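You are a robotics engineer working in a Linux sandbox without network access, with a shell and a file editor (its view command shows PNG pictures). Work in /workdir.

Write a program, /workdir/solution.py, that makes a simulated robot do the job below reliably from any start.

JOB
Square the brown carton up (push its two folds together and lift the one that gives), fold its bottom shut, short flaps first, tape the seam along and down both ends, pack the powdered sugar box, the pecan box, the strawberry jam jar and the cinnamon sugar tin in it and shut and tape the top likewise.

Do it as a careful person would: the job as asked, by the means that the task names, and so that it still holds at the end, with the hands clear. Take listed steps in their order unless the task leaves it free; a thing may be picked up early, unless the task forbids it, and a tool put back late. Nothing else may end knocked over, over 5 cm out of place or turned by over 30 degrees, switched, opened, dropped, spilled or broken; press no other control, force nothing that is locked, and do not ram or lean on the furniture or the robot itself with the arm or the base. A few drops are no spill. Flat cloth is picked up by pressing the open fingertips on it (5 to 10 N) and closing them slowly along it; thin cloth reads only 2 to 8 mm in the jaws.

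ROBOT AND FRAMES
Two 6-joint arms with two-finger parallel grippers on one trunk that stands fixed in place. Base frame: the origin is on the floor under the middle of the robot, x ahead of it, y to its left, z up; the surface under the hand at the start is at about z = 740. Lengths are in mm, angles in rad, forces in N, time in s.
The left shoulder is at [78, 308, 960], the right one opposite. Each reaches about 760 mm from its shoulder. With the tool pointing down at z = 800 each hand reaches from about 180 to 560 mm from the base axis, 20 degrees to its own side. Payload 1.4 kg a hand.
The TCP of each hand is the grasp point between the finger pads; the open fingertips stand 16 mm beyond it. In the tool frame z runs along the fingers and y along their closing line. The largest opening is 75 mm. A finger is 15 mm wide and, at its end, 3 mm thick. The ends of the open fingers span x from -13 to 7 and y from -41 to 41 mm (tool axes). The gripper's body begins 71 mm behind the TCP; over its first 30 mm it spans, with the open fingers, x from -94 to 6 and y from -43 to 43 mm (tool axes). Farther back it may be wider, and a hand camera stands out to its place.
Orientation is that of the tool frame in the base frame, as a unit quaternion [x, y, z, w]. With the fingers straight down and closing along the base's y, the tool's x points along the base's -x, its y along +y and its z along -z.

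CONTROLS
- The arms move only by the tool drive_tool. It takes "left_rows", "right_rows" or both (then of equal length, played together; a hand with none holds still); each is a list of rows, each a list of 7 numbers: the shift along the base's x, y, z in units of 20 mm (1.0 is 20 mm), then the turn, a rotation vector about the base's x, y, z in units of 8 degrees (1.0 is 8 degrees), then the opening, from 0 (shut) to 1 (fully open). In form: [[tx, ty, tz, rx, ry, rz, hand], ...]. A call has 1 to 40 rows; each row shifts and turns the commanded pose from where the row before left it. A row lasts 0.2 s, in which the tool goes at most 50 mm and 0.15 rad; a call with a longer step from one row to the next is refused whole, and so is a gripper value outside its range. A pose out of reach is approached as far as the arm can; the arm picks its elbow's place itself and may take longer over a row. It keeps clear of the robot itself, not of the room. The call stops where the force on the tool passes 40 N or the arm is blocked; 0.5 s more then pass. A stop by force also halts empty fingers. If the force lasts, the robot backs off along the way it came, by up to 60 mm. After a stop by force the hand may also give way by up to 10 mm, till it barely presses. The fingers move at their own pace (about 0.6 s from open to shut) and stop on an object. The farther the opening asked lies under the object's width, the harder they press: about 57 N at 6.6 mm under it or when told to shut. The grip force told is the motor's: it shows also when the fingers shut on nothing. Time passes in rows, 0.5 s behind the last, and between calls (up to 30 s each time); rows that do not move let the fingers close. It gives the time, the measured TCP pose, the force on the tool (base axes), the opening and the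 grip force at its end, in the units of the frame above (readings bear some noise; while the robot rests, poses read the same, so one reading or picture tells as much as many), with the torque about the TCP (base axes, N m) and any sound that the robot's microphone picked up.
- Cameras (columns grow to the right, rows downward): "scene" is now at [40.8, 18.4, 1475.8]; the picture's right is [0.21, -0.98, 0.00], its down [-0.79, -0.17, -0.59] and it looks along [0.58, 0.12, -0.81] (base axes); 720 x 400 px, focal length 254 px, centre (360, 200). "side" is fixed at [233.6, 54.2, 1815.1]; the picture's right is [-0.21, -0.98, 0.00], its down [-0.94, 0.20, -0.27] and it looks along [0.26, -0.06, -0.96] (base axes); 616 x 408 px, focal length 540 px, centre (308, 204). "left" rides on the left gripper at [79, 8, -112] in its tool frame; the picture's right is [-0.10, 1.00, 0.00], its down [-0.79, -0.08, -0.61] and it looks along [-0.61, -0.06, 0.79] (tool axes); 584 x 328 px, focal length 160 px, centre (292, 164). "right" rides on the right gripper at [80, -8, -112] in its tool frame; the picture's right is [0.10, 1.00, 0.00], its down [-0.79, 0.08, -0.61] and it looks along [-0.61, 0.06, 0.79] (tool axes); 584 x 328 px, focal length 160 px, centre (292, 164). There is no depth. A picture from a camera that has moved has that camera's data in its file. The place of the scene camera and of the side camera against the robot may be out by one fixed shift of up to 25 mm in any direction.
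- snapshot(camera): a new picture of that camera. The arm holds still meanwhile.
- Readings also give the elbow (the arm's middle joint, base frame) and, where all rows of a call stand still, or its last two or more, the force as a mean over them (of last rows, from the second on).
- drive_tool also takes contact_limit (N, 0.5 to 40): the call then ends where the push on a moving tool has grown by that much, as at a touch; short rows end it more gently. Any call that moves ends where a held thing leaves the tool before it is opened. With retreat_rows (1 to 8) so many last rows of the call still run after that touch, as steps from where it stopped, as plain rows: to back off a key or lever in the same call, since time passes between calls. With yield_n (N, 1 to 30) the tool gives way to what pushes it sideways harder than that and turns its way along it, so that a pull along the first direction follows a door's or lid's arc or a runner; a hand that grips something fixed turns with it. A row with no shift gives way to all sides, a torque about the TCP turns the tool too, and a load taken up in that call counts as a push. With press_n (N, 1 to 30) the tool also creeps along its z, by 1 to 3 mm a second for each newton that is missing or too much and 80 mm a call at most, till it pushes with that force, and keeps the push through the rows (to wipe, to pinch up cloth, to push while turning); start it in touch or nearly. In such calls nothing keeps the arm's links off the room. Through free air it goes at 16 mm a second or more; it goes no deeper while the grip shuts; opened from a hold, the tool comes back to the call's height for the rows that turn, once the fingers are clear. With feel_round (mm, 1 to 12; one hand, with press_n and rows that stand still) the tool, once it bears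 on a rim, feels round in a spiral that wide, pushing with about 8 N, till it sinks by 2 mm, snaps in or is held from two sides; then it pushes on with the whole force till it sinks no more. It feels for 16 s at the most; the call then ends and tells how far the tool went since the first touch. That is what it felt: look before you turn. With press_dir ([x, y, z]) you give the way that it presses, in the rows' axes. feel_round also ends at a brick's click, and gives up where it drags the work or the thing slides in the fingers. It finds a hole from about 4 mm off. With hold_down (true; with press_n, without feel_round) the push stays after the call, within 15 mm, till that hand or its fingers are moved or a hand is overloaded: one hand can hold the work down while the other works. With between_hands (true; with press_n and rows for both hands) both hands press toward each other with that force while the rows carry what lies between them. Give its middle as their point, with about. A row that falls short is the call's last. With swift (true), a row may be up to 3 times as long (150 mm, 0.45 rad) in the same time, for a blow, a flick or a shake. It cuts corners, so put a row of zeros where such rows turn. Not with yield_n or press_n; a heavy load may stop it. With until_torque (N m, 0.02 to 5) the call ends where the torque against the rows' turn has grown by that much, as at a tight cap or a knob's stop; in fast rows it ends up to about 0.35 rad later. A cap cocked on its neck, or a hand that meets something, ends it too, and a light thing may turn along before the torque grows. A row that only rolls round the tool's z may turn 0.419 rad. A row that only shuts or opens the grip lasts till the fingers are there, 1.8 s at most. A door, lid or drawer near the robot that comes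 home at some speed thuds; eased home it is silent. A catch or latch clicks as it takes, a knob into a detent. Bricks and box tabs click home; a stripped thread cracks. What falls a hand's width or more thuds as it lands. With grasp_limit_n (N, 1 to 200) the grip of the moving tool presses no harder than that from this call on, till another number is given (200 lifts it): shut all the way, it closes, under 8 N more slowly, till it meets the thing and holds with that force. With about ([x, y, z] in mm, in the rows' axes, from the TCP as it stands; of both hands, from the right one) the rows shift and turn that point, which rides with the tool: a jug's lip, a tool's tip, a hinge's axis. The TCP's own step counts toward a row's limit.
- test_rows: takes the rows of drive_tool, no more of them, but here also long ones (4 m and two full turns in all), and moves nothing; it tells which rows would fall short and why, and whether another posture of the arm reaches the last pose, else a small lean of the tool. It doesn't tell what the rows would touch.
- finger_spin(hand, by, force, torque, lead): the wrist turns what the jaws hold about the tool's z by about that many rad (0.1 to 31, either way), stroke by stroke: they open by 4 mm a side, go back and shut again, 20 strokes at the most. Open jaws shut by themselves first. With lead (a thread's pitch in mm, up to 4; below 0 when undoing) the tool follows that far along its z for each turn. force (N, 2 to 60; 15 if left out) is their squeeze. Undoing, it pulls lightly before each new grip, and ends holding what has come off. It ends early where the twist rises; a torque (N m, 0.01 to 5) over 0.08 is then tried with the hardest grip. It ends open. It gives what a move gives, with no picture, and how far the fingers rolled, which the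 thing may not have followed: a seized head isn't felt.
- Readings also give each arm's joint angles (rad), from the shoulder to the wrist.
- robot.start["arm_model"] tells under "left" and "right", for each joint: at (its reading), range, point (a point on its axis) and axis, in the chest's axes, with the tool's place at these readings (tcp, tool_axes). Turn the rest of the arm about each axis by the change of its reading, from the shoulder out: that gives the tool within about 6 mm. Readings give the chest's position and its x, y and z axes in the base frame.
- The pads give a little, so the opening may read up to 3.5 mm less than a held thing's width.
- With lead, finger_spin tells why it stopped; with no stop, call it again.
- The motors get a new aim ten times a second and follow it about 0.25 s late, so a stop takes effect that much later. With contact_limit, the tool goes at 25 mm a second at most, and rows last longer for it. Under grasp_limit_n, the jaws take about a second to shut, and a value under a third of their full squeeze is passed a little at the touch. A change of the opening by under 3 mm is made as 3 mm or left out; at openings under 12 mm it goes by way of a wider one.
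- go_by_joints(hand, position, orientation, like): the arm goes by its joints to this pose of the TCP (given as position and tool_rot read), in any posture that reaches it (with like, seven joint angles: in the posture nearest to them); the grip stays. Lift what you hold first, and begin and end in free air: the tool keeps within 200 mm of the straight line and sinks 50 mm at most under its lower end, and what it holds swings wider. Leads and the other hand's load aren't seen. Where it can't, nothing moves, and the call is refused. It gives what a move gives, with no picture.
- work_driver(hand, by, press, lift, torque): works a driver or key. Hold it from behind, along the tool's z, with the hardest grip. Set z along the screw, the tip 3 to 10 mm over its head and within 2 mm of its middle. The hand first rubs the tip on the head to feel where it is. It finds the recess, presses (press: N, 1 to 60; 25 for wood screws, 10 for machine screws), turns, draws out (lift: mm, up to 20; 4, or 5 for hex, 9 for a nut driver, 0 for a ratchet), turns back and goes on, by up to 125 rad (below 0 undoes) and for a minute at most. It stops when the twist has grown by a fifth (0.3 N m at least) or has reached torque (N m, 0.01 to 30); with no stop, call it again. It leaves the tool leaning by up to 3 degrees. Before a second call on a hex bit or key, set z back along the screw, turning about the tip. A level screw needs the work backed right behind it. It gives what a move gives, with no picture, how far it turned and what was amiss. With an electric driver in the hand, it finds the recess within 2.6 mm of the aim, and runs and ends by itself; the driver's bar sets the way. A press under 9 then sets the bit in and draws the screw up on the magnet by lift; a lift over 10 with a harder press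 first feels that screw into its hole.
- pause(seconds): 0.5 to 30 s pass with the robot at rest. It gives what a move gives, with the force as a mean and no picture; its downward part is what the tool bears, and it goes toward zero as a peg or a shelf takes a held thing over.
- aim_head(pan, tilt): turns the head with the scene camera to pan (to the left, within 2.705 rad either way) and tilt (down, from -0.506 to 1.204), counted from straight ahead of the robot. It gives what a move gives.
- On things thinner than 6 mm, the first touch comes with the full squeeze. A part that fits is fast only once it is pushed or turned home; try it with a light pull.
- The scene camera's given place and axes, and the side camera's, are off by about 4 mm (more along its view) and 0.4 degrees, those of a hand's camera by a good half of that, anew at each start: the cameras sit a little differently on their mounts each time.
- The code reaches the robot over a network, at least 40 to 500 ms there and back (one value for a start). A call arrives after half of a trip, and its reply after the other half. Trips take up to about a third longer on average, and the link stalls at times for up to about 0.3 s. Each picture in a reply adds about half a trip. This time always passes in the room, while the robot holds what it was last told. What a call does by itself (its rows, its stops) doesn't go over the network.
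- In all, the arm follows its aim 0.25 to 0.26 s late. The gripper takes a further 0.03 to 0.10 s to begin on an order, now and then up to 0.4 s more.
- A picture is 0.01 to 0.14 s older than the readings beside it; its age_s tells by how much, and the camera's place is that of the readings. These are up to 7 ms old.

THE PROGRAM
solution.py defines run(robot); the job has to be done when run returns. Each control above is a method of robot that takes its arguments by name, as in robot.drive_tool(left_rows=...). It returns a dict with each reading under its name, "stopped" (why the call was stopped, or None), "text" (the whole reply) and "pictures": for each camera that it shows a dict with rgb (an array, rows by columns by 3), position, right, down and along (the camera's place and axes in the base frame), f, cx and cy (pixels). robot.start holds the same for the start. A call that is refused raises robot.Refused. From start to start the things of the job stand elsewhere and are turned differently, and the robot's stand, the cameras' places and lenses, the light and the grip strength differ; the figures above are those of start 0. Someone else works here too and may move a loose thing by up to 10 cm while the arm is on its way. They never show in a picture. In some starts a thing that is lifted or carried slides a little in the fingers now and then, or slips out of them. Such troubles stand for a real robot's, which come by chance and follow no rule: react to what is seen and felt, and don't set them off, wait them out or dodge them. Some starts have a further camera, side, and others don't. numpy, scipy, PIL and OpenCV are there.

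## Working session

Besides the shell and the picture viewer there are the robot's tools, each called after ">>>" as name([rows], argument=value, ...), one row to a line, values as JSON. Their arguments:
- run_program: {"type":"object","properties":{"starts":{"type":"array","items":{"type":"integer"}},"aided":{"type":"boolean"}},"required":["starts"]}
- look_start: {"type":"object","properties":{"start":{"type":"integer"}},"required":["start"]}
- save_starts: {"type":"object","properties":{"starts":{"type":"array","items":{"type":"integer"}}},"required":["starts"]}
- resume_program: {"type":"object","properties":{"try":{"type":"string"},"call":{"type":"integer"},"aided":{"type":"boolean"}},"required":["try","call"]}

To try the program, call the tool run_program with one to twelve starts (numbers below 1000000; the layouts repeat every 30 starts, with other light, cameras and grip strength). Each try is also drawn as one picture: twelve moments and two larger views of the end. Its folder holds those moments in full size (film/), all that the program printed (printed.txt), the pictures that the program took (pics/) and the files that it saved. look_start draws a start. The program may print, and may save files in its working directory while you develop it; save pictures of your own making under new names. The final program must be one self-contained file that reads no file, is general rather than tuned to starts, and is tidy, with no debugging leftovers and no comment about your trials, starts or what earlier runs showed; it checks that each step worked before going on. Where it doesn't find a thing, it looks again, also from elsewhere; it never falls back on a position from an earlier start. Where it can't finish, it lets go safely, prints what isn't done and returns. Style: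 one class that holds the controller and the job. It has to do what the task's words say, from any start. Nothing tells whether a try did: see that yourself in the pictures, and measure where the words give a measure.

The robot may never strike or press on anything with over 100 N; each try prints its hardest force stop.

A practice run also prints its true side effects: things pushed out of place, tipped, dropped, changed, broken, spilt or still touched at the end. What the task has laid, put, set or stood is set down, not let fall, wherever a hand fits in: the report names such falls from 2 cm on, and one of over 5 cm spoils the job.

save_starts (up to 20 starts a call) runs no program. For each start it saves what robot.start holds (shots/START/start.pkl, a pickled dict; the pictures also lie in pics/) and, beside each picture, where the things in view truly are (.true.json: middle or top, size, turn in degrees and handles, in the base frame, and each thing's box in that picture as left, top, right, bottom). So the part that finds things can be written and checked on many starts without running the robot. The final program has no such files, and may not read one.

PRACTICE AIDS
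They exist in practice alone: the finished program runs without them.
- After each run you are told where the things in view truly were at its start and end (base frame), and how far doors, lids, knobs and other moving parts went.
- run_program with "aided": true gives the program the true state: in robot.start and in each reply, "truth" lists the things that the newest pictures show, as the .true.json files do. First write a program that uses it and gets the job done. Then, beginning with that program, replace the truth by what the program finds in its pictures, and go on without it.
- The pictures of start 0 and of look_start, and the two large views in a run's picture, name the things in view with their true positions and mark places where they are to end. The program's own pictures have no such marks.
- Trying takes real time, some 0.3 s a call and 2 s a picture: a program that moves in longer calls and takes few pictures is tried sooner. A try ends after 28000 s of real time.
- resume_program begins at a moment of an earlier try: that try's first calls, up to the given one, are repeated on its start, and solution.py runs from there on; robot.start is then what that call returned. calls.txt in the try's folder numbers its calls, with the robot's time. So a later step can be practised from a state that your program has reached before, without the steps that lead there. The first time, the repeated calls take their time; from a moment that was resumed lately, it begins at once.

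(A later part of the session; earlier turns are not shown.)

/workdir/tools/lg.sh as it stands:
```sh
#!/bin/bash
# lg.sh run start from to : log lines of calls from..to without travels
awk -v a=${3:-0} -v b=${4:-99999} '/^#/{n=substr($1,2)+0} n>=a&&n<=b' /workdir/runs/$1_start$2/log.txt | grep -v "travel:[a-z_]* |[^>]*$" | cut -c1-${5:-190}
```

>>> run_program(starts=[63,76,81,53,55,86,57,58], aided=true)

```text
start 63: the program ran to its end; ended at 799 s after 387 calls; force stops 1, the hardest at 40 N; side effects: none; picture: runs/100_start63/film.png
truly, at the start (base frame, mm): powdered sugar box middle [468.0, 283.0, 762.0], turned -99.0 degrees; brown carton inside top [471.0, -92.0, 813.0], turned -83.0 degrees; pecan box middle [453.0, 188.0, 760.0], turned -99.0 degrees; strawberry jam jar middle [565.0, 268.0, 766.0], turned -99.0 degrees; cinnamon sugar tin middle [550.0, 173.0, 764.0], turned -99.0 degrees; brown carton left bottom flap middle [430.0, -67.0, 748.0], turned to 0.0 degrees (shut 90.0, open 0.0); brown carton front bottom flap middle [429.0, -97.0, 742.0], turned to 0.0 degrees (shut 90.0, open 0.0); brown carton back bottom flap middle [446.0, -236.0, 751.0], turned to 0.0 degrees (shut 90.0, open 0.0); brown carton left wall middle [516.0, -57.0, 748.0], turned to 2.0 degrees (shut 90.0, open 0.0); brown carton back wall middle [537.0, -225.0, 751.0], turned to 178.0 degrees (shut 90.0, open 0.0); brown carton left top flap middle [603.0, -46.0, 748.0], turned to 0.0 degrees (shut 90.0, open 0.0); brown carton front top flap middle [611.0, -75.0, 742.0], turned to 0.0 degrees (shut 90.0, open 0.0); brown carton back top flap middle [628.0, -214.0, 751.0], turned to 0.0 degrees (shut 90.0, open 0.0); yellow napkin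 middle [536.0, 549.0, 764.0], its own corners [[503.0, 579.0, 741.0], [524.0, 431.0, 745.0], [565.0, 575.0, 799.0], [544.0, 673.0, 729.0]], 22% lying open; toppings tray middle [508.0, 228.0, 746.0], turned -99.0 degrees
truly, at the end (base frame, mm): brown carton middle [317.0, -264.0, 866.0], turned -77.0 degrees; powdered sugar box middle [468.0, 283.0, 762.0], turned -99.0 degrees; brown carton inside top [387.0, -248.0, 916.0], turned -77.0 degrees; pecan box middle [453.0, 188.0, 760.0], turned -99.0 degrees; strawberry jam jar middle [565.0, 268.0, 766.0], turned -99.0 degrees; cinnamon sugar tin middle [550.0, 173.0, 764.0], turned -99.0 degrees; brown carton right bottom flap middle [404.0, -316.0, 919.0], turned to 88.6 degrees (shut 90.0, open 0.0); brown carton right wall middle [411.0, -351.0, 866.0], turned to 87.2 degrees (shut 90.0, open 0.0); brown carton front bottom flap middle [318.0, -264.0, 958.0], turned to 0.3 degrees (shut 90.0, open 0.0); brown carton back bottom flap middle [433.0, -245.0, 945.0], turned to 49.2 degrees (shut 90.0, open 0.0); brown carton right top flap middle [410.0, -351.0, 779.0], turned to -0.0 degrees (shut 90.0, open 0.0); brown carton left bottom flap middle [372.0, -187.0, 922.0], turned to 84.4 degrees (shut 90.0, open 0.0); brown carton back wall middle [459.0, -239.0, 866.0], turned to 92.8 degrees (shut 90.0, open 0.0); brown carton front top flap middle [318.0, -264.0, 775.0], turned to 0.7 degrees (shut 90.0, open 0.0); brown carton left wall middle [366.0, -152.0, 866.0], turned to 87.2 degrees (shut 90.0, open 0.0); yellow napkin middle [536.0, 549.0, 764.0], its own corners [[503.0, 579.0, 741.0], [524.0, 431.0, 745.0], [565.0, 575.0, 799.0], [544.0, 673.0, 729.0]], 22% lying open
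truly, parts that move: brown carton left bottom flap turns from 90 (shut) to 0 (open) degrees: 0 at the start, 0 to 155.4 on the way, 84.4 at the end; brown carton front bottom flap turns from 90 (shut) to 0 (open) degrees: 0 at the start, 0 to 0.6 on the way, 0.3 at the end; brown carton back bottom flap turns from 90 (shut) to 0 (open) degrees: 0 at the start, -2.4 to 90 on the way, 49.2 at the end; brown carton left wall turns from 90 (shut) to 0 (open) degrees: 2 at the start, 2 to 135 on the way, 87.2 at the end; brown carton back wall turns from 90 (shut) to 0 (open) degrees: 178 at the start, 45 to 178 on the way, 92.8 at the end; brown carton left top flap turns from 90 (shut) to 0 (open) degrees: 0 at the start, 0 to 0 on the way, 0 at the end; brown carton front top flap turns from 90 (shut) to 0 (open) degrees: 0 at the start, -0.8 to 1.7 on the way, 0.7 at the end; brown carton back top flap turns from 90 (shut) to 0 (open) degrees: 0 at the start, 0 to 2.6 on the way, 0.2 at the end
Trouble with "stand the carton up": the left fingers have missed the flap
Trouble with "fold the long bottom flaps": stopped in row 3 (right hand): the force on the tool passed its limit at 40 N 
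Trouble with "fold the long bottom flaps": the carton is not where it was
Trouble with "fold the long bottom flaps": the carton is not where it was
Trouble with "fold the long bottom flaps": the carton is not where it was
Trouble with "fold the long bottom flaps": the carton is not where it was
fith@0 meha@6 lata@28 sqca@47 stca@89! fica@108 sqca@109 stca@137 fosh@163 fosh@177 folo@192! fica@221 folo@222! fica@267 folo@268! fica@307 folo@308! fica@347 folo@348! end@387 real 488s cpu 50 | c 388,-252,126 yaw -77 th 87 bB=49 lB=84 rB=89

start 76: the program ran to its end; ended at 440 s after 209 calls; force stops 0; side effects: none; picture: runs/100_start76/film.png
truly, at the start (base frame, mm): brown carton middle [428.0, -101.0, 742.0], turned -83.0 degrees; powdered sugar box middle [394.0, 249.0, 762.0], turned -34.0 degrees; brown carton inside top [379.0, -106.0, 813.0], turned -83.0 degrees; pecan box middle [473.0, 196.0, 760.0], turned -34.0 degrees; strawberry jam jar middle [448.0, 331.0, 766.0], turned -34.0 degrees; cinnamon sugar tin middle [528.0, 277.0, 764.0], turned -34.0 degrees; brown carton left bottom flap middle [338.0, -81.0, 748.0], turned to 0.0 degrees (shut 90.0, open 0.0); brown carton front bottom flap middle [337.0, -111.0, 742.0], turned to 0.0 degrees (shut 90.0, open 0.0); brown carton left wall middle [425.0, -71.0, 748.0], turned to 2.0 degrees (shut 90.0, open 0.0); toppings tray middle [460.0, 262.0, 746.0], turned -34.0 degrees; brown carton back bottom flap middle [353.0, -250.0, 751.0], turned to 0.0 degrees (shut 90.0, open 0.0); brown carton back wall middle [444.0, -240.0, 751.0], turned to 178.0 degrees (shut 90.0, open 0.0); brown carton left top flap middle [511.0, -61.0, 748.0], turned to 0.0 degrees (shut 90.0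, open 0.0); brown carton front top flap middle [519.0, -90.0, 742.0], turned to 0.0 degrees (shut 90.0, open 0.0); brown carton back top flap middle [535.0, -229.0, 751.0], turned to 0.0 degrees (shut 90.0, open 0.0); carton leaflet middle [739.0, -65.0, 873.0], turned -92.0 degrees
truly, at the end (base frame, mm): brown carton middle [302.0, -196.0, 843.0], turned 72.0 degrees; powdered sugar box middle [394.0, 249.0, 762.0], turned -34.0 degrees; brown carton inside top [371.0, -143.0, 847.0], turned 72.0 degrees; pecan box middle [473.0, 196.0, 760.0], turned -34.0 degrees; strawberry jam jar middle [448.0, 331.0, 766.0], turned -34.0 degrees; cinnamon sugar tin middle [528.0, 277.0, 764.0], turned -34.0 degrees; brown carton front bottom flap middle [388.0, -224.0, 843.0], turned to -0.8 degrees (shut 90.0, open 0.0); red tape gun middle [456.0, -596.0, 769.0], turned 18.0 degrees; brown carton left bottom flap middle [375.0, -149.0, 910.0], turned to 84.0 degrees (shut 90.0, open 0.0); brown carton left wall middle [322.0, -132.0, 945.0], turned to 87.3 degrees (shut 90.0, open 0.0); toppings tray middle [460.0, 262.0, 746.0], turned -34.0 degrees; yellow napkin middle [436.0, 649.0, 764.0], its own corners [[403.0, 679.0, 741.0], [424.0, 531.0, 745.0], [465.0, 675.0, 799.0], [444.0, 773.0, 729.0]], 22% lying open; brown carton front top flap middle [215.0, -167.0, 843.0], turned to 1.3 degrees (shut 90.0, open 0.0); brown carton left top flap middle [239.0, -105.0, 945.0], turned to 0.0 degrees (shut 90.0, open 0.0); brown carton right bottom flap middle [375.0, -139.0, 777.0], turned to 88.5 degrees (shut 90.0, open 0.0); brown carton back bottom flap middle [414.0, -108.0, 842.0], turned to 46.3 degrees (shut 90.0, open 0.0)
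truly, parts that move: brown carton left bottom flap turns from 90 (shut) to 0 (open) degrees: 0 at the start, -0.1 to 156.1 on the way, 84 at the end; brown carton front bottom flap turns from 90 (shut) to 0 (open) degrees: 0 at the start, -1.5 to 0.1 on the way, -0.8 at the end; brown carton left wall turns from 90 (shut) to 0 (open) degrees: 2 at the start, 2 to 135 on the way, 87.3 at the end; brown carton back bottom flap turns from 90 (shut) to 0 (open) degrees: 0 at the start, -2.8 to 82 on the way, 46.3 at the end; brown carton back wall turns from 90 (shut) to 0 (open) degrees: 178 at the start, 45 to 178 on the way, 92.7 at the end; brown carton left top flap turns from 90 (shut) to 0 (open) degrees: 0 at the start, 0 to 0 on the way, 0 at the end; brown carton front top flap turns from 90 (shut) to 0 (open) degrees: 0 at the start, -0.7 to 1.7 on the way, 1.3 at the end; brown carton back top flap turns from 90 (shut) to 0 (open) degrees: 0 at the start, 0 to 2.1 on the way, 0.7 at the end
Trouble with "fold the long bottom flaps": the carton is not where it was
Trouble with "fold the long bottom flaps": a pose is out of reach
While backing off: a pose is out of reach
While backing off: a pose is out of reach
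While backing off: a pose is out of reach
Trouble with "fold the long bottom flaps": a pose is out of reach
While backing off: a pose is out of reach
While backing off: a pose is out of reach
While backing off: a pose is out of reach
Trouble with "fold the long bottom flaps": a pose is out of reach
While backing off: a pose is out of reach
While backing off: a pose is out of reach
While backing off: a pose is out of reach
Trouble with "stand the carton up": a pose is out of reach
While backing off: a pose is out of reach
Trouble with "stand the carton up": the left fingers have missed the flap
fith@0 meha@6 lata@22 sqca@41 stca@84 fosh@114 fosh@129 folo@145! fica@178 folo@179! fica@183 folo@184! fica@188 folo@189! fica@193 stca@194! fica@197 stca@198! end@209 real 328s cpu 73 | c 324,-127,103 yaw -110 th 87 up[-100,0,5] bB=46 lB=84 rB=88

start 81: the program ran to its end; ended at 1861 s after 940 calls; force stops 0; side effects: none; picture: runs/100_start81/film.png
truly, at the start (base frame, mm): brown carton middle [431.0, -176.0, 742.0], turned -63.0 degrees; powdered sugar box middle [359.0, 239.0, 762.0], turned -124.0 degrees; brown carton inside top [387.0, -199.0, 813.0], turned -63.0 degrees; pecan box middle [305.0, 159.0, 760.0], turned -124.0 degrees; strawberry jam jar middle [440.0, 184.0, 766.0], turned -124.0 degrees; cinnamon sugar tin middle [386.0, 104.0, 764.0], turned -124.0 degrees; brown carton left bottom flap middle [339.0, -189.0, 748.0], turned to 0.0 degrees (shut 90.0, open 0.0); brown carton front bottom flap middle [350.0, -218.0, 742.0], turned to 0.0 degrees (shut 90.0, open 0.0); brown carton left wall middle [417.0, -149.0, 748.0], turned to 2.0 degrees (shut 90.0, open 0.0); yellow napkin middle [436.0, 499.0, 764.0],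 its own corners [[403.0, 529.0, 741.0], [424.0, 381.0, 745.0], [465.0, 525.0, 799.0], [444.0, 623.0, 729.0]], 22% lying open; brown carton left top flap middle [495.0, -109.0, 748.0], turned to 0.0 degrees (shut 90.0, open 0.0); brown carton front top flap middle [512.0, -134.0, 742.0], turned to 0.0 degrees (shut 90.0, open 0.0); brown carton back bottom flap middle [414.0, -342.0, 751.0], turned to 0.0 degrees (shut 90.0, open 0.0); brown carton back wall middle [495.0, -300.0, 751.0], turned to 178.0 degrees (shut 90.0, open 0.0); toppings tray middle [371.0, 172.0, 746.0], turned -124.0 degrees; brown carton back top flap middle [576.0, -258.0, 751.0], turned to 0.0 degrees (shut 90.0, open 0.0)
truly, at the end (base frame, mm): brown carton middle [489.0, -186.0, 797.0], turned -60.0 degrees; powdered sugar box middle [424.0, -294.0, 765.0], turned 27.0 degrees; brown carton inside top [427.0, -222.0, 748.0], turned -60.0 degrees; pecan box middle [374.0, -202.0, 763.0], turned -153.0 degrees; strawberry jam jar middle [452.0, -236.0, 768.0], turned -83.0 degrees; cinnamon sugar tin middle [436.0, -186.0, 774.0], turned -76.0 degrees; brown carton back top flap middle [399.0, -245.0, 853.0], turned to 89.8 degrees (shut 90.0, open 0.0); brown carton right top flap middle [461.0, -282.0, 849.0], turned to 89.7 degrees (shut 90.0, open 0.0); brown carton back wall middle [368.0, -263.0, 797.0], turned to 92.3 degrees (shut 90.0, open 0.0); yellow napkin middle [436.0, 499.0, 764.0], its own corners [[403.0, 529.0, 741.0], [424.0, 381.0, 745.0], [465.0, 525.0, 799.0], [444.0, 623.0, 729.0]], 22% lying open; brown carton right wall middle [480.0, -312.0, 797.0], turned to 87.7 degrees (shut 90.0, open 0.0); brown carton front top flap middle [458.0, -204.0, 853.0], turned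 to 90.0 degrees (shut 90.0, open 0.0); red tape gun middle [433.0, -592.0, 769.0], turned 1.0 degrees; brown carton left top flap middle [396.0, -166.0, 849.0], turned to 89.7 degrees (shut 90.0, open 0.0); brown carton back bottom flap middle [399.0, -245.0, 742.0], turned to 90.0 degrees (shut 90.0, open 0.0); brown carton left wall middle [377.0, -136.0, 797.0], turned to 87.7 degrees (shut 90.0, open 0.0)
truly, parts that move: brown carton left bottom flap turns from 90 (shut) to 0 (open) degrees: 0 at the start, 0 to 156.4 on the way, 89.7 at the end; brown carton front bottom flap turns from 90 (shut) to 0 (open) degrees: 0 at the start, -2.5 to 90.3 on the way, 90 at the end; brown carton left wall turns from 90 (shut) to 0 (open) degrees: 2 at the start, 2 to 135 on the way, 87.7 at the end; brown carton left top flap turns from 90 (shut) to 0 (open) degrees: 0 at the start, -1.4 to 132.9 on the way, 89.7 at the end; brown carton front top flap turns from 90 (shut) to 0 (open) degrees: 0 at the start, -4.6 to 90.4 on the way, 90 at the end; brown carton back bottom flap turns from 90 (shut) to 0 (open) degrees: 0 at the start, -2.3 to 90.4 on the way, 90 at the end; brown carton back wall turns from 90 (shut) to 0 (open) degrees: 178 at the start, 45 to 178 on the way, 92.3 at the end; brown carton back top flap turns from 90 (shut) to 0 (open) degrees: 0 at the start, -4.3 to 90.4 on the way, 89.8 at the end
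Trouble with "fold the long bottom flaps": the carton does not show as it should
Trouble with "pack the things": the strawberry jam jar has been moved
Trouble with "pack the things": the cinnamon sugar tin does not come down in the carton
The carton is packed, and taped at both ends.
fith@0 meha@6 lata@22 sqca@39 stca@96 fosh@114 fosh@130 folo@144! fica@191 folo@192 tabo@250 tabo@293 tabo@415 tuca@419 path@441 path@457 path@484 path@501 path@532 path@553! fica@562 path@563 path@591! fica@623 path@624 fosh@637 fosh@677 folo@698 tato@775 tato@819 tato@911 puta@915 end@940 real 1244s cpu 125 | c 429,-224,57 yaw -60 th 92

start 53: the program ran to its end; ended at 772 s after 385 calls; force stops 1, the hardest at 40 N; side effects: none; picture: runs/100_start53/film.png
truly, at the start (base frame, mm): powdered sugar box middle [483.0, -59.0, 762.0], turned 90.0 degrees; brown carton inside top [460.0, -227.0, 813.0], turned -109.0 degrees; pecan box middle [483.0, 37.0, 760.0], turned 90.0 degrees; strawberry jam jar middle [385.0, -59.0, 766.0], turned 90.0 degrees; cinnamon sugar tin middle [385.0, 37.0, 764.0], turned 90.0 degrees; brown carton back bottom flap middle [376.0, -347.0, 751.0], turned to 0.0 degrees (shut 90.0, open 0.0); yellow napkin middle [486.0, 499.0, 764.0], its own corners [[453.0, 529.0, 741.0], [474.0, 381.0, 745.0], [515.0, 525.0, 799.0], [494.0, 623.0, 729.0]], 22% lying open; brown carton back wall middle [463.0, -376.0, 751.0], turned to 178.0 degrees (shut 90.0, open 0.0); brown carton front bottom flap middle [421.0, -214.0, 742.0], turned to 0.0 degrees (shut 90.0, open 0.0); brown carton left bottom flap middle [434.0, -187.0, 748.0], turned to 0.0 degrees (shut 90.0, open 0.0); brown carton left wall middle [517.0, -215.0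, 748.0], turned to 2.0 degrees (shut 90.0, open 0.0); brown carton back top flap middle [549.0, -405.0, 751.0], turned to 0.0 degrees (shut 90.0, open 0.0); brown carton front top flap middle [594.0, -272.0, 742.0], turned to 0.0 degrees (shut 90.0, open 0.0); brown carton left top flap middle [600.0, -243.0, 748.0], turned to 0.0 degrees (shut 90.0, open 0.0); toppings tray middle [435.0, -11.0, 746.0], turned 90.0 degrees; red tape gun middle [502.0, -590.0, 769.0], turned 5.0 degrees
truly, at the end (base frame, mm): brown carton middle [303.0, -302.0, 866.0], turned -85.0 degrees; powdered sugar box middle [483.0, -59.0, 762.0], turned 90.0 degrees; brown carton inside top [375.0, -295.0, 916.0], turned -85.0 degrees; pecan box middle [483.0, 37.0, 760.0], turned 90.0 degrees; strawberry jam jar middle [385.0, -59.0, 766.0], turned 90.0 degrees; cinnamon sugar tin middle [385.0, 37.0, 764.0], turned 90.0 degrees; brown carton right bottom flap middle [383.0, -364.0, 919.0], turned to 88.6 degrees (shut 90.0, open 0.0); brown carton front bottom flap middle [303.0, -302.0, 958.0], turned to -1.2 degrees (shut 90.0, open 0.0); brown carton right wall middle [385.0, -400.0, 866.0], turned to 87.2 degrees (shut 90.0, open 0.0); brown carton back bottom flap middle [419.0, -298.0, 945.0], turned to 50.5 degrees (shut 90.0, open 0.0); brown carton left bottom flap middle [367.0, -233.0, 922.0], turned to 84.6 degrees (shut 90.0, open 0.0); brown carton right top flap middle [384.0, -400.0, 779.0], turned to -0.0 degrees (shut 90.0, open 0.0); brown carton back wall middle [447.0, -295.0, 866.0], turned to 92.8 degrees (shut 90.0, open 0.0); brown carton front top flap middle [303.0, -302.0, 775.0], turned to 0.3 degrees (shut 90.0, open 0.0); yellow napkin middle [486.0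, 499.0, 764.0], its own corners [[453.0, 529.0, 741.0], [474.0, 381.0, 745.0], [515.0, 525.0, 799.0], [494.0, 623.0, 729.0]], 22% lying open; brown carton left wall middle [366.0, -197.0, 866.0], turned to 87.2 degrees (shut 90.0, open 0.0)
truly, parts that move: brown carton back bottom flap turns from 90 (shut) to 0 (open) degrees: 0 at the start, -3 to 90 on the way, 50.5 at the end; brown carton back wall turns from 90 (shut) to 0 (open) degrees: 178 at the start, 45 to 178 on the way, 92.8 at the end; brown carton front bottom flap turns from 90 (shut) to 0 (open) degrees: 0 at the start, -1.5 to 0.1 on the way, -1.2 at the end; brown carton left bottom flap turns from 90 (shut) to 0 (open) degrees: 0 at the start, -0.3 to 157.9 on the way, 84.6 at the end; brown carton left wall turns from 90 (shut) to 0 (open) degrees: 2 at the start, 2 to 135 on the way, 87.2 at the end; brown carton back top flap turns from 90 (shut) to 0 (open) degrees: 0 at the start, 0 to 1.5 on the way, 0.7 at the end; brown carton front top flap turns from 90 (shut) to 0 (open) degrees: 0 at the start, -0.5 to 1.8 on the way, 0.3 at the end; brown carton left top flap turns from 90 (shut) to 0 (open) degrees: 0 at the start, 0 to 0 on the way, 0 at the end
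Trouble with "fold the long bottom flaps": stopped in row 12 (right hand): the force on the tool passed its limit at 40 N 
Trouble with "fold the long bottom flaps": the carton is not where it was
Trouble with "fold the long bottom flaps": the carton is not where it was
Trouble with "fold the long bottom flaps": the carton is not where it was
Trouble with "fold the long bottom flaps": the carton is not where it was
Not done: fold the long bottom flaps; tape the bottom; turn the carton over; pack the things; fold the long top flaps; tape the top; put the tape gun back
fith@0 meha@6 lata@25 sqca@48 stca@88 fosh@122 fosh@138 folo@153! fica@199 folo@200! fica@239 folo@240! fica@279 folo@280! fica@319 folo@320! fica@360 puta@361 end@385 real 469s cpu 48 | c 375,-299,126 yaw -85 th 87 bB=50 lB=85 rB=89

start 55: the program ran to its end; ended at 839 s after 384 calls; force stops 1, the hardest at 40 N; side effects: none; picture: runs/100_start55/film.png
truly, at the start (base frame, mm): brown carton middle [411.0, -289.0, 742.0], turned -85.0 degrees; powdered sugar box middle [385.0, 18.0, 762.0], turned 11.0 degrees; brown carton inside top [362.0, -293.0, 813.0], turned -85.0 degrees; pecan box middle [480.0, 37.0, 760.0], turned 11.0 degrees; strawberry jam jar middle [367.0, 114.0, 766.0], turned 11.0 degrees; cinnamon sugar tin middle [461.0, 133.0, 764.0], turned 11.0 degrees; brown carton left bottom flap middle [321.0, -267.0, 748.0], turned to 0.0 degrees (shut 90.0, open 0.0); brown carton front bottom flap middle [320.0, -297.0, 742.0], turned to 0.0 degrees (shut 90.0, open 0.0); brown carton left wall middle [408.0, -259.0, 748.0], turned to 2.0 degrees (shut 90.0, open 0.0); yellow napkin middle [436.0, 499.0, 764.0], its own corners [[403.0, 529.0,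 741.0], [424.0, 381.0, 745.0], [465.0, 525.0, 799.0], [444.0, 623.0, 729.0]], 22% lying open; brown carton back bottom flap middle [333.0, -437.0, 751.0], turned to 0.0 degrees (shut 90.0, open 0.0); brown carton left top flap middle [495.0, -250.0, 748.0], turned to 0.0 degrees (shut 90.0, open 0.0); brown carton back wall middle [424.0, -428.0, 751.0], turned to 178.0 degrees (shut 90.0, open 0.0); brown carton front top flap middle [502.0, -280.0, 742.0], turned to 0.0 degrees (shut 90.0, open 0.0); brown carton back top flap middle [515.0, -419.0, 751.0], turned to 0.0 degrees (shut 90.0, open 0.0); red tape gun middle [420.0, -601.0, 769.0], turned 19.0 degrees
truly, at the end (base frame, mm): brown carton middle [369.0, -249.0, 866.0], turned -62.0 degrees; powdered sugar box middle [385.0, 18.0, 762.0], turned 11.0 degrees; brown carton inside top [432.0, -215.0, 916.0], turned -62.0 degrees; pecan box middle [480.0, 37.0, 760.0], turned 11.0 degrees; strawberry jam jar middle [367.0, 114.0, 766.0], turned 11.0 degrees; cinnamon sugar tin middle [461.0, 133.0, 764.0], turned 11.0 degrees; brown carton front bottom flap middle [394.0, -235.0, 944.0], turned to 52.8 degrees (shut 90.0, open 0.0); brown carton right bottom flap middle [464.0, -274.0, 920.0], turned to 87.7 degrees (shut 90.0, open 0.0); brown carton right wall middle [481.0, -306.0, 866.0], turned to 89.0 degrees (shut 90.0, open 0.0); yellow napkin middle [436.0, 499.0, 764.0], its own corners [[403.0, 529.0, 741.0], [424.0, 381.0, 745.0], [465.0, 525.0, 799.0], [444.0, 623.0, 729.0]], 22% lying open; brown carton back bottom flap middle [472.0, -197.0, 944.0], turned to 53.0 degrees (shut 90.0, open 0.0); brown carton front top flap middle [369.0, -249.0, 775.0], turned to 0.8 degrees (shut 90.0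, open 0.0); brown carton right top flap middle [481.0, -306.0, 779.0], turned to -0.0 degrees (shut 90.0, open 0.0); brown carton left bottom flap middle [402.0, -158.0, 920.0], turned to 87.7 degrees (shut 90.0, open 0.0); red tape gun middle [423.0, -607.0, 769.0], turned 19.0 degrees; brown carton back wall middle [497.0, -183.0, 866.0], turned to 91.0 degrees (shut 90.0, open 0.0)
truly, parts that move: brown carton left bottom flap turns from 90 (shut) to 0 (open) degrees: 0 at the start, 0 to 156.5 on the way, 87.7 at the end; brown carton front bottom flap turns from 90 (shut) to 0 (open) degrees: 0 at the start, -2.7 to 90.3 on the way, 52.8 at the end; brown carton left wall turns from 90 (shut) to 0 (open) degrees: 2 at the start, 2 to 135 on the way, 89 at the end; brown carton back bottom flap turns from 90 (shut) to 0 (open) degrees: 0 at the start, -4.2 to 90.4 on the way, 53 at the end; brown carton left top flap turns from 90 (shut) to 0 (open) degrees: 0 at the start, 0 to 0 on the way, 0 at the end; brown carton back wall turns from 90 (shut) to 0 (open) degrees: 178 at the start, 45 to 178 on the way, 91 at the end; brown carton front top flap turns from 90 (shut) to 0 (open) degrees: 0 at the start, -2.5 to 2.6 on the way, 0.8 at the end; brown carton back top flap turns from 90 (shut) to 0 (open) degrees: 0 at the start, 0 to 5.3 on the way, 3.5 at the end
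Trouble with "fold the long bottom flaps": stopped in row 12 (right hand): the force on the tool passed its limit at 40 N 
Trouble with "fold the long bottom flaps": the carton is not where it was
Trouble with "fold the long bottom flaps": the carton is not where it was
Trouble with "fold the long bottom flaps": the carton is not where it was
Trouble with "fold the long bottom flaps": stopped in row 8 (left hand): the arm was blocked (hand on something outside); the commanded pose is now the measured one
Not done: fold the long bottom flaps; tape the bottom; turn the carton over; pack the things; fold the long top flaps; tape the top; put the tape gun back
fith@0 meha@6 lata@22 sqca@40 stca@82 fosh@103 fosh@119 folo@136! fica@184 folo@185! fica@225 folo@226! fica@265 folo@266! fica@305 folo@306! fica@361 puta@362 end@384 real 490s cpu 52 | c 433,-216,126 yaw -62 th 89 bB=53 fB=53 lB=88 rB=88

start 86: the program ran to its end; ended at 914 s after 408 calls; force stops 0; side effects: none; picture: runs/100_start86/film.png
truly, at the start (base frame, mm): powdered sugar box middle [588.0, 75.0, 762.0], turned 117.0 degrees; brown carton inside top [478.0, -221.0, 813.0], turned -122.0 degrees; pecan box middle [545.0, 161.0, 760.0], turned 117.0 degrees; strawberry jam jar middle [500.0, 31.0, 766.0], turned 117.0 degrees; cinnamon sugar tin middle [457.0, 117.0, 764.0], turned 117.0 degrees; brown carton back bottom flap middle [368.0, -318.0, 751.0], turned to 0.0 degrees (shut 90.0, open 0.0); brown carton front bottom flap middle [443.0, -199.0, 742.0], turned to 0.0 degrees (shut 90.0, open 0.0); brown carton right bottom flap middle [356.0, -345.0, 744.0], turned to -0.0 degrees (shut 90.0, open 0.0); brown carton left bottom flap middle [462.0, -176.0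, 748.0], turned to 0.0 degrees (shut 90.0, open 0.0); yellow napkin middle [536.0, 449.0, 764.0], its own corners [[503.0, 479.0, 741.0], [524.0, 331.0, 745.0], [565.0, 475.0, 799.0], [544.0, 573.0, 729.0]], 22% lying open; brown carton back wall middle [446.0, -366.0, 751.0], turned to 178.0 degrees (shut 90.0, open 0.0); brown carton left wall middle [536.0, -222.0, 748.0], turned to 2.0 degrees (shut 90.0, open 0.0); brown carton back top flap middle [523.0, -415.0, 751.0], turned to 0.0 degrees (shut 90.0, open 0.0); brown carton left top flap middle [610.0, -269.0, 748.0], turned to 0.0 degrees (shut 90.0, open 0.0); brown carton front top flap middle [598.0, -297.0, 742.0], turned to 0.0 degrees (shut 90.0, open 0.0)
truly, at the end (base frame, mm): brown carton middle [325.0, -276.0, 866.0], turned -74.0 degrees; powdered sugar box middle [588.0, 75.0, 762.0], turned 117.0 degrees; brown carton inside top [394.0, -256.0, 916.0], turned -74.0 degrees; pecan box middle [545.0, 161.0, 760.0], turned 117.0 degrees; strawberry jam jar middle [500.0, 31.0, 766.0], turned 117.0 degrees; cinnamon sugar tin middle [457.0, 117.0, 764.0], turned 117.0 degrees; brown carton right bottom flap middle [415.0, -322.0, 919.0], turned to 88.7 degrees (shut 90.0, open 0.0); brown carton front bottom flap middle [324.0, -276.0, 958.0], turned to -1.2 degrees (shut 90.0, open 0.0); brown carton right wall middle [423.0, -357.0, 866.0], turned to 87.2 degrees (shut 90.0, open 0.0); brown carton back bottom flap middle [438.0, -250.0, 944.0], turned to 52.8 degrees (shut 90.0, open 0.0); brown carton right top flap middle [423.0, -357.0, 779.0], turned to -0.0 degrees (shut 90.0, open 0.0); brown carton left bottom flap middle [375.0, -196.0, 921.0], turned to 85.0 degrees (shut 90.0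, open 0.0); brown carton back wall middle [465.0, -242.0, 866.0], turned to 92.8 degrees (shut 90.0, open 0.0); brown carton front top flap middle [325.0, -276.0, 775.0], turned to 0.4 degrees (shut 90.0, open 0.0); brown carton left wall middle [367.0, -161.0, 866.0], turned to 87.2 degrees (shut 90.0, open 0.0); yellow napkin middle [536.0, 449.0, 764.0], its own corners [[503.0, 479.0, 741.0], [524.0, 331.0, 745.0], [565.0, 475.0, 799.0], [544.0, 573.0, 729.0]], 22% lying open
truly, parts that move: brown carton back bottom flap turns from 90 (shut) to 0 (open) degrees: 0 at the start, -2.9 to 90.5 on the way, 52.8 at the end; brown carton front bottom flap turns from 90 (shut) to 0 (open) degrees: 0 at the start, -3.4 to 0.1 on the way, -1.2 at the end; brown carton right bottom flap turns from 90 (shut) to 0 (open) degrees: -0 at the start, -1.5 to 154.4 on the way, 88.7 at the end; brown carton left bottom flap turns from 90 (shut) to 0 (open) degrees: 0 at the start, 0 to 154.8 on the way, 85 at the end; brown carton back wall turns from 90 (shut) to 0 (open) degrees: 178 at the start, 45 to 178 on the way, 92.8 at the end; brown carton left wall turns from 90 (shut) to 0 (open) degrees: 2 at the start, 2 to 135 on the way, 87.2 at the end; brown carton back top flap turns from 90 (shut) to 0 (open) degrees: 0 at the start, 0 to 1.6 on the way, 0.6 at the end; brown carton left top flap turns from 90 (shut) to 0 (open) degrees: 0 at the start, 0 to 0 on the way, 0 at the end
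Trouble with "fold the long bottom flaps": the carton is not where it was
Trouble with "fold the long bottom flaps": the carton is not where it was
Trouble with "fold the long bottom flaps": the carton is not where it was
Trouble with "fold the long bottom flaps": the carton is not where it was
Trouble with "fold the long bottom flaps": the carton is not where it was
Not done: fold the long bottom flaps; tape the bottom; turn the carton over; pack the things; fold the long top flaps; tape the top; put the tape gun back
fith@0 meha@6 lata@22 sqca@42 stca@124 fosh@149 fosh@164 folo@181! fica@230 folo@231! fica@268 folo@269! fica@309 folo@310! fica@349 folo@350! fica@384 puta@385 end@408 real 579s cpu 91 | c 395,-259,126 yaw -74 th 87 bB=53 lB=85 rB=89

start 57: the program ran to its end; ended at 897 s after 352 calls; force stops 1, the hardest at 40 N; side effects: none; picture: runs/100_start57/film.png
truly, at the start (base frame, mm): brown carton middle [523.0, -211.0, 742.0], turned -115.0 degrees; powdered sugar box middle [476.0, 185.0, 762.0], turned -114.0 degrees; brown carton inside top [478.0, -189.0, 813.0], turned -115.0 degrees; pecan box middle [437.0, 98.0, 760.0], turned -114.0 degrees; strawberry jam jar middle [565.0, 146.0, 766.0], turned -114.0 degrees; cinnamon sugar tin middle [526.0, 58.0, 764.0], turned -114.0 degrees; yellow napkin middle [536.0, 549.0, 764.0], its own corners [[503.0, 579.0, 741.0], [524.0, 431.0, 745.0], [565.0, 575.0, 799.0], [544.0, 673.0, 729.0]], 22% lying open; brown carton front bottom flap middle [440.0, -172.0, 742.0], turned to 0.0 degrees (shut 90.0, open 0.0); brown carton left bottom flap middle [457.0, -146.0, 748.0], turned to 0.0 degrees (shut 90.0, open 0.0); brown carton back bottom flap middle [380.0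, -298.0, 751.0], turned to 0.0 degrees (shut 90.0, open 0.0); brown carton left wall middle [536.0, -183.0, 748.0], turned to 2.0 degrees (shut 90.0, open 0.0); brown carton back wall middle [463.0, -337.0, 751.0], turned to 178.0 degrees (shut 90.0, open 0.0); brown carton left top flap middle [615.0, -221.0, 748.0], turned to 0.0 degrees (shut 90.0, open 0.0); brown carton front top flap middle [605.0, -250.0, 742.0], turned to 0.0 degrees (shut 90.0, open 0.0); brown carton back top flap middle [546.0, -376.0, 751.0], turned to 0.0 degrees (shut 90.0, open 0.0); toppings tray middle [500.0, 122.0, 746.0], turned -114.0 degrees
truly, at the end (base frame, mm): brown carton middle [319.0, -269.0, 866.0], turned -77.0 degrees; powdered sugar box middle [476.0, 185.0, 762.0], turned -114.0 degrees; brown carton inside top [389.0, -253.0, 916.0], turned -77.0 degrees; pecan box middle [437.0, 98.0, 760.0], turned -114.0 degrees; strawberry jam jar middle [565.0, 146.0, 766.0], turned -114.0 degrees; cinnamon sugar tin middle [526.0, 58.0, 764.0], turned -114.0 degrees; brown carton right bottom flap middle [406.0, -321.0, 919.0], turned to 88.6 degrees (shut 90.0, open 0.0); brown carton front bottom flap middle [319.0, -269.0, 958.0], turned to 0.1 degrees (shut 90.0, open 0.0); brown carton right wall middle [412.0, -356.0, 866.0], turned to 87.2 degrees (shut 90.0, open 0.0); brown carton back bottom flap middle [434.0, -250.0, 945.0], turned to 49.9 degrees (shut 90.0, open 0.0); brown carton right top flap middle [412.0, -356.0, 779.0], turned to -0.0 degrees (shut 90.0, open 0.0); brown carton left bottom flap middle [373.0, -192.0, 922.0], turned to 84.6 degrees (shut 90.0, open 0.0); brown carton back wall middle [460.0, -244.0, 866.0], turned to 92.8 degrees (shut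 90.0, open 0.0); brown carton front top flap middle [319.0, -269.0, 775.0], turned to 0.5 degrees (shut 90.0, open 0.0); brown carton left wall middle [367.0, -157.0, 866.0], turned to 87.2 degrees (shut 90.0, open 0.0); yellow napkin middle [536.0, 549.0, 764.0], its own corners [[503.0, 579.0, 741.0], [524.0, 431.0, 745.0], [565.0, 575.0, 799.0], [544.0, 673.0, 729.0]], 22% lying open
truly, parts that move: brown carton front bottom flap turns from 90 (shut) to 0 (open) degrees: 0 at the start, 0 to 0.1 on the way, 0.1 at the end; brown carton left bottom flap turns from 90 (shut) to 0 (open) degrees: 0 at the start, 0 to 157.7 on the way, 84.6 at the end; brown carton back bottom flap turns from 90 (shut) to 0 (open) degrees: 0 at the start, -1.5 to 90.3 on the way, 49.9 at the end; brown carton left wall turns from 90 (shut) to 0 (open) degrees: 2 at the start, 2 to 135 on the way, 87.2 at the end; brown carton back wall turns from 90 (shut) to 0 (open) degrees: 178 at the start, 45 to 178 on the way, 92.8 at the end; brown carton left top flap turns from 90 (shut) to 0 (open) degrees: 0 at the start, 0 to 0 on the way, 0 at the end; brown carton front top flap turns from 90 (shut) to 0 (open) degrees: 0 at the start, -0.1 to 1.2 on the way, 0.5 at the end; brown carton back top flap turns from 90 (shut) to 0 (open) degrees: 0 at the start, 0 to 1.7 on the way, 0.5 at the end
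Trouble with "fold the long bottom flaps": stopped in row 12 (right hand): the force on the tool passed its limit at 40 N 
Trouble with "fold the long bottom flaps": the carton is not where it was
Trouble with "fold the long bottom flaps": the carton is not where it was
Trouble with "fold the long bottom flaps": the carton is not where it was
Trouble with "fold the long bottom flaps": the carton is not where it was
Not done: fold the long bottom flaps; tape the bottom; turn the carton over; pack the things; fold the long top flaps; tape the top; put the tape gun back
fith@0 meha@6 lata@22 sqca@41 stca@92 fosh@114 fosh@130 folo@144! fica@172 folo@173! fica@210 folo@211! fica@250 folo@251! fica@288 folo@289! fica@326 puta@327 end@352 real 543s cpu 72 | c 390,-257,126 yaw -77 th 87 bB=50 lB=85 rB=89

start 58: the program ran to its end; ended at 917 s after 399 calls; force stops 1, the hardest at 40 N; side effects: none; picture: runs/100_start58/film.png
truly, at the start (base frame, mm): brown carton middle [405.0, -300.0, 742.0], turned -83.0 degrees; powdered sugar box middle [491.0, -10.0, 762.0], turned 100.0 degrees; brown carton inside top [356.0, -307.0, 813.0], turned -83.0 degrees; pecan box middle [475.0, 85.0, 760.0], turned 100.0 degrees; strawberry jam jar middle [395.0, -27.0, 766.0], turned 100.0 degrees; cinnamon sugar tin middle [378.0, 68.0, 764.0], turned 100.0 degrees; yellow napkin middle [436.0, 499.0, 764.0], its own corners [[403.0, 529.0, 741.0], [424.0, 381.0, 745.0], [465.0, 525.0, 799.0], [444.0, 623.0, 729.0]], 22% lying open; brown carton left bottom flap middle [315.0, -282.0, 748.0], turned to 0.0 degrees (shut 90.0, open 0.0); brown carton front bottom flap middle [315.0, -312.0, 742.0], turned to 0.0 degrees (shut 90.0, open 0.0); brown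 carton back bottom flap middle [333.0, -451.0, 751.0], turned to 0.0 degrees (shut 90.0, open 0.0); brown carton left wall middle [401.0, -270.0, 748.0], turned to 2.0 degrees (shut 90.0, open 0.0); brown carton back wall middle [423.0, -439.0, 751.0], turned to 178.0 degrees (shut 90.0, open 0.0); brown carton left top flap middle [488.0, -259.0, 748.0], turned to 0.0 degrees (shut 90.0, open 0.0); brown carton front top flap middle [496.0, -288.0, 742.0], turned to 0.0 degrees (shut 90.0, open 0.0); brown carton back top flap middle [514.0, -427.0, 751.0], turned to 0.0 degrees (shut 90.0, open 0.0); toppings tray middle [436.0, 29.0, 746.0], turned 100.0 degrees
truly, at the end (base frame, mm): brown carton middle [329.0, -268.0, 866.0], turned -75.0 degrees; powdered sugar box middle [491.0, -10.0, 762.0], turned 100.0 degrees; brown carton inside top [398.0, -249.0, 916.0], turned -75.0 degrees; pecan box middle [475.0, 85.0, 760.0], turned 100.0 degrees; strawberry jam jar middle [395.0, -27.0, 766.0], turned 100.0 degrees; cinnamon sugar tin middle [378.0, 68.0, 764.0], turned 100.0 degrees; brown carton right bottom flap middle [418.0, -316.0, 919.0], turned to 88.6 degrees (shut 90.0, open 0.0); brown carton front bottom flap middle [329.0, -268.0, 958.0], turned to -1.1 degrees (shut 90.0, open 0.0); brown carton right wall middle [426.0, -351.0, 866.0], turned to 87.2 degrees (shut 90.0, open 0.0); brown carton back bottom flap middle [443.0, -244.0, 945.0], turned to 49.6 degrees (shut 90.0, open 0.0); brown carton right top flap middle [426.0, -351.0, 779.0], turned to -0.0 degrees (shut 90.0, open 0.0); yellow napkin middle [436.0, 499.0, 764.0], its own corners [[403.0, 529.0, 741.0], [424.0, 381.0, 745.0], [465.0, 525.0, 799.0], [444.0, 623.0, 729.0]],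 22% lying open; brown carton left bottom flap middle [381.0, -189.0, 922.0], turned to 84.5 degrees (shut 90.0, open 0.0); brown carton front top flap middle [330.0, -268.0, 775.0], turned to 1.1 degrees (shut 90.0, open 0.0); brown carton back wall middle [469.0, -237.0, 866.0], turned to 92.8 degrees (shut 90.0, open 0.0); brown carton left wall middle [373.0, -154.0, 866.0], turned to 87.2 degrees (shut 90.0, open 0.0)
truly, parts that move: brown carton left bottom flap turns from 90 (shut) to 0 (open) degrees: 0 at the start, -0.1 to 156.5 on the way, 84.5 at the end; brown carton front bottom flap turns from 90 (shut) to 0 (open) degrees: 0 at the start, -1.6 to 1.2 on the way, -1.1 at the end; brown carton back bottom flap turns from 90 (shut) to 0 (open) degrees: 0 at the start, -4.4 to 90.2 on the way, 49.6 at the end; brown carton left wall turns from 90 (shut) to 0 (open) degrees: 2 at the start, 2 to 135 on the way, 87.2 at the end; brown carton back wall turns from 90 (shut) to 0 (open) degrees: 178 at the start, 45 to 178 on the way, 92.8 at the end; brown carton left top flap turns from 90 (shut) to 0 (open) degrees: 0 at the start, 0 to 0 on the way, 0 at the end; brown carton front top flap turns from 90 (shut) to 0 (open) degrees: 0 at the start, -0.1 to 2.5 on the way, 1.1 at the end; brown carton back top flap turns from 90 (shut) to 0 (open) degrees: 0 at the start, -0.5 to 1.8 on the way, -0.4 at the end
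Trouble with "fold the long bottom flaps": stopped in row 12 (right hand): the force on the tool passed its limit at 40 N 
Trouble with "fold the long bottom flaps": the carton is not where it was
Trouble with "fold the long bottom flaps": the carton is not where it was
Trouble with "fold the long bottom flaps": the carton is not where it was
Trouble with "fold the long bottom flaps": the carton is not where it was
Not done: fold the long bottom flaps; tape the bottom; turn the carton over; pack the things; fold the long top flaps; tape the top; put the tape gun back
fith@0 meha@6 lata@25 sqca@45 stca@102 fosh@134 fosh@152 folo@169! fica@214 folo@215! fica@252 folo@253! fica@293 folo@294! fica@333 folo@334! fica@373 puta@374 end@399 real 548s cpu 61 | c 399,-253,126 yaw -75 th 87 bB=50 lB=84 rB=89
```

```bash
cd /workdir; tools/lg.sh 100 53 175 240 175 | grep -v "look s\|let_go"; tools/lg.sh 100 76 165 192 175 | grep -v "look s"
```

```text
#181 pinch_long:4 l(-86,71,231) e(-1,-1,-3) F(-2,0,1) w44 | c 418,-270,126 yaw -60 th 87 lB=84 rB=84
#182 pinch_flap:1 l(-85,70,232) e(0,-3,-2) F(-5,0,2) w2 | c 420,-269,126 yaw -60 th 87 lB=84 rB=84
#183 fold_far:4 r(-2,-38,176) e(-2,-3,-2) F(0,0,-1) w75 | c 420,-269,126 yaw -60 th 87 lB=100 rB=102
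#184 roll_long:5 l(-86,48,226) e(-1,0,-2) F(0,0,-4) w2 | c 420,-269,127 yaw -60 th 87 bB=26 lB=100 rB=102
#185 roll_long:5 l(-86,35,218) e(-1,0,-1) F(1,0,-4) w2 | c 420,-269,126 yaw -60 th 87 bB=44 lB=100 rB=102
#186 fold_far:6 r(-1,-35,275) e(0,0,1) F(0,0,-1) w75 | c 420,-269,126 yaw -60 th 87 bB=44 lB=100 rB=102
#187 roll_long:5 l(-85,22,198) e(0,0,1) F(0,0,-4) w2 | c 421,-270,126 yaw -60 th 87 bB=74 lB=94 rB=96
#190 fold_far:10 r(69,19,204) e(-1,-1,5) F(1,1,-9) w0 | c 421,-270,126 yaw -60 th 87 bB=77 lB=88 rB=89
#191 leave_long:1 l(-87,24,205) e(-2,1,3) F(6,1,-2) w16 | c 421,-270,126 yaw -60 th 87 bB=77 lB=90 rB=89
#192 leave_long:2 l(-139,18,200) e(1,-4,-1) F(-1,0,0) w16 | c 406,-242,127 yaw -58 th 87 bB=81 lB=90 rB=89
#193 fold_far:15 r(41,20,197) e(-29,0,12) F(6,2,-19) w0 | c 406,-241,126 yaw -58 th 87 bB=82 lB=90 rB=90
#194 travel:line_up l(-147,-56,223) e(-2,18,-12) F(-2,-3,2) w44 r(38,17,192) e(-32,-3,7) F(6,1,-17) w10 | c 384,-262,128 yaw -40 th 87 bB=90 lB=91 rB=94  >>stopped in row 12 (
!! TROUBLE stopped in row 12 (right hand): the force on the tool passed its limit at 40 N 
#195 withdraw:10 r(37,18,193) e(-1,1,1) F(0,0,0) w30 | c 381,-269,126 yaw -41 th 87 bB=90 lB=90 rB=90
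== find the carton again 0 (call 199)
== fold the long bottom flaps 1 (call 200)
#203 take_ends:3 l(-127,5,139) e(2,5,-9) F(-1,0,-3) w0 r(124,-4,147) e(-5,-4,-1) F(0,0,3) w75 | c 368,-272,126 yaw -46 th 87 bB=50 lB=85 rB=89
#212 take_ends:5 l(-108,6,133) e(-4,6,-16) F(-1,0,-1) w0 r(101,-1,148) e(-3,-1,0) F(0,-1,1) w75 | c 368,-272,126 yaw -46 th 87 bB=50 lB=85 rB=89
#213 take_ends:6 l(-107,8,135) e(-3,8,-13) F(3,0,-1) w0 r(99,-1,148) e(-5,-1,0) F(-4,-1,1) w74 | c 369,-272,127 yaw -46 th 87 bB=50 lB=85 rB=89
#214 centre_open:11 l(-105,7,139) e(-1,7,-10) F(4,-1,-2) w0 r(101,-1,149) e(-3,-1,1) F(-4,-1,1) w74 | c 417,-267,128 yaw -61 th 87 bB=50 lB=85 rB=89
#215 leave_ends:1 l(-107,9,136) e(-3,9,-13) F(-1,-1,-2) w0 r(105,-1,149) e(1,-1,0) F(0,-1,1) w75 | c 420,-266,126 yaw -63 th 87 bB=50 lB=85 rB=89
#216 leave_ends:2 l(-140,-35,139) e(-1,5,-10) F(0,0,-3) w0 r(136,-42,151) e(-3,-2,2) F(0,-1,2) w75 | c 420,-265,126 yaw -63 th 87 bB=50 lB=85 rB=89
#227 fold_far:14 r(62,14,190) e(-8,-11,-12) F(0,0,-2) w0 | c 376,-299,126 yaw -83 th 87 bB=50 lB=85 rB=89
#228 fold_far:15 r(63,17,188) e(-7,-3,4) F(1,1,-13) w0 | c 379,-299,128 yaw -83 th 87 bB=50 lB=85 rB=89
!! TROUBLE the carton is not where it was
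== find the carton again 1 (call 239)
== fold the long bottom flaps 2 (call 240)
#165 leave_long:1 l(-87,28,203) e(-2,5,1) F(4,0,-1) w16 | c 429,-221,127 yaw -61 th 87 bB=77 lB=89 rB=89
#166 leave_long:2 l(-137,16,199) e(3,-6,-3) F(-3,0,1) w16 | c 412,-192,127 yaw -58 th 87 bB=82 lB=92 rB=90
#167 fold_far:15 r(39,19,196) e(-31,-1,11) F(6,2,-20) w0 | c 414,-191,126 yaw -57 th 87 bB=82 lB=92 rB=90
!! TROUBLE the carton is not where it was
#175 let_go:withdraw r(155,-78,256) e(0,-3,1) F(0,0,1) w0 | c 324,-127,103 yaw -108 th 87 up[-100,0,5] bB=46 lB=84 rB=88
#176 let_go:withdraw l(-85,61,255) e(0,0,0) F(2,-2,-1) w44 | c 324,-127,103 yaw -109 th 87 up[-100,0,5] bB=46 lB=84 rB=88
== find the carton again 0 (call 178)
== fold the long bottom flaps 1 (call 179)
#180 travel:take_ends | c 324,-127,103 yaw -109 th 87 up[-100,0,5] bB=46 lB=84 rB=88  >>left hand out of reach, approached as far as the arm can: row 24 (row 24: the arm would
!! TROUBLE a pose is out of reach
#181 let_go:withdraw l(-125,-17,274) e(85,-16,-60) F(-76,30,23) w0 | c 324,-127,103 yaw -109 th 87 up[-100,0,5] bB=46 lB=84 rB=88  >>left hand out of reach, approached as far 
#182 travel:park | c 324,-127,103 yaw -109 th 87 up[-100,0,5] bB=46 lB=84 rB=88  >>left hand out of reach, approached as far as the arm can: row 1 (row 1: the arm would meet t
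#183 travel:park | c 324,-127,103 yaw -109 th 87 up[-100,0,5] bB=46 lB=84 rB=88  >>left hand out of reach, approached as far as the arm can: row 1 (row 1: the arm would meet t
== find the carton again 1 (call 183)
== fold the long bottom flaps 2 (call 184)
#185 travel:take_ends | c 324,-127,103 yaw -109 th 87 up[-100,0,5] bB=46 lB=84 rB=88  >>left hand out of reach, approached as far as the arm can: row 1 (row 1: the arm would m
!! TROUBLE a pose is out of reach
#186 let_go:withdraw l(-127,-16,273) e(85,-16,-60) F(-77,30,24) w0 | c 324,-127,103 yaw -109 th 87 up[-100,0,5] bB=46 lB=84 rB=88  >>left hand out of reach, approached as far 
#187 travel:park | c 324,-127,103 yaw -109 th 87 up[-100,0,5] bB=46 lB=84 rB=88  >>left hand out of reach, approached as far as the arm can: row 1 (row 1: the arm would meet t
#188 travel:park | c 324,-127,103 yaw -109 th 87 up[-100,0,5] bB=46 lB=84 rB=88  >>left hand out of reach, approached as far as the arm can: row 1 (row 1: the arm would meet t
== find the carton again 2 (call 188)
== fold the long bottom flaps 3 (call 189)
#190 travel:take_ends | c 324,-127,103 yaw -109 th 87 up[-100,0,5] bB=46 lB=84 rB=88  >>left hand out of reach, approached as far as the arm can: row 1 (row 1: the arm would m
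!! TROUBLE a pose is out of reach
#191 let_go:withdraw l(-126,-16,273) e(85,-15,-60) F(-77,31,23) w0 | c 324,-127,103 yaw -109 th 87 up[-100,0,5] bB=46 lB=84 rB=88  >>left hand out of reach, approached as far 
#192 travel:park | c 324,-127,103 yaw -109 th 87 up[-100,0,5] bB=46 lB=84 rB=88  >>left hand out of reach, approached as far as the arm can: row 1 (row 1: the arm would meet t
```

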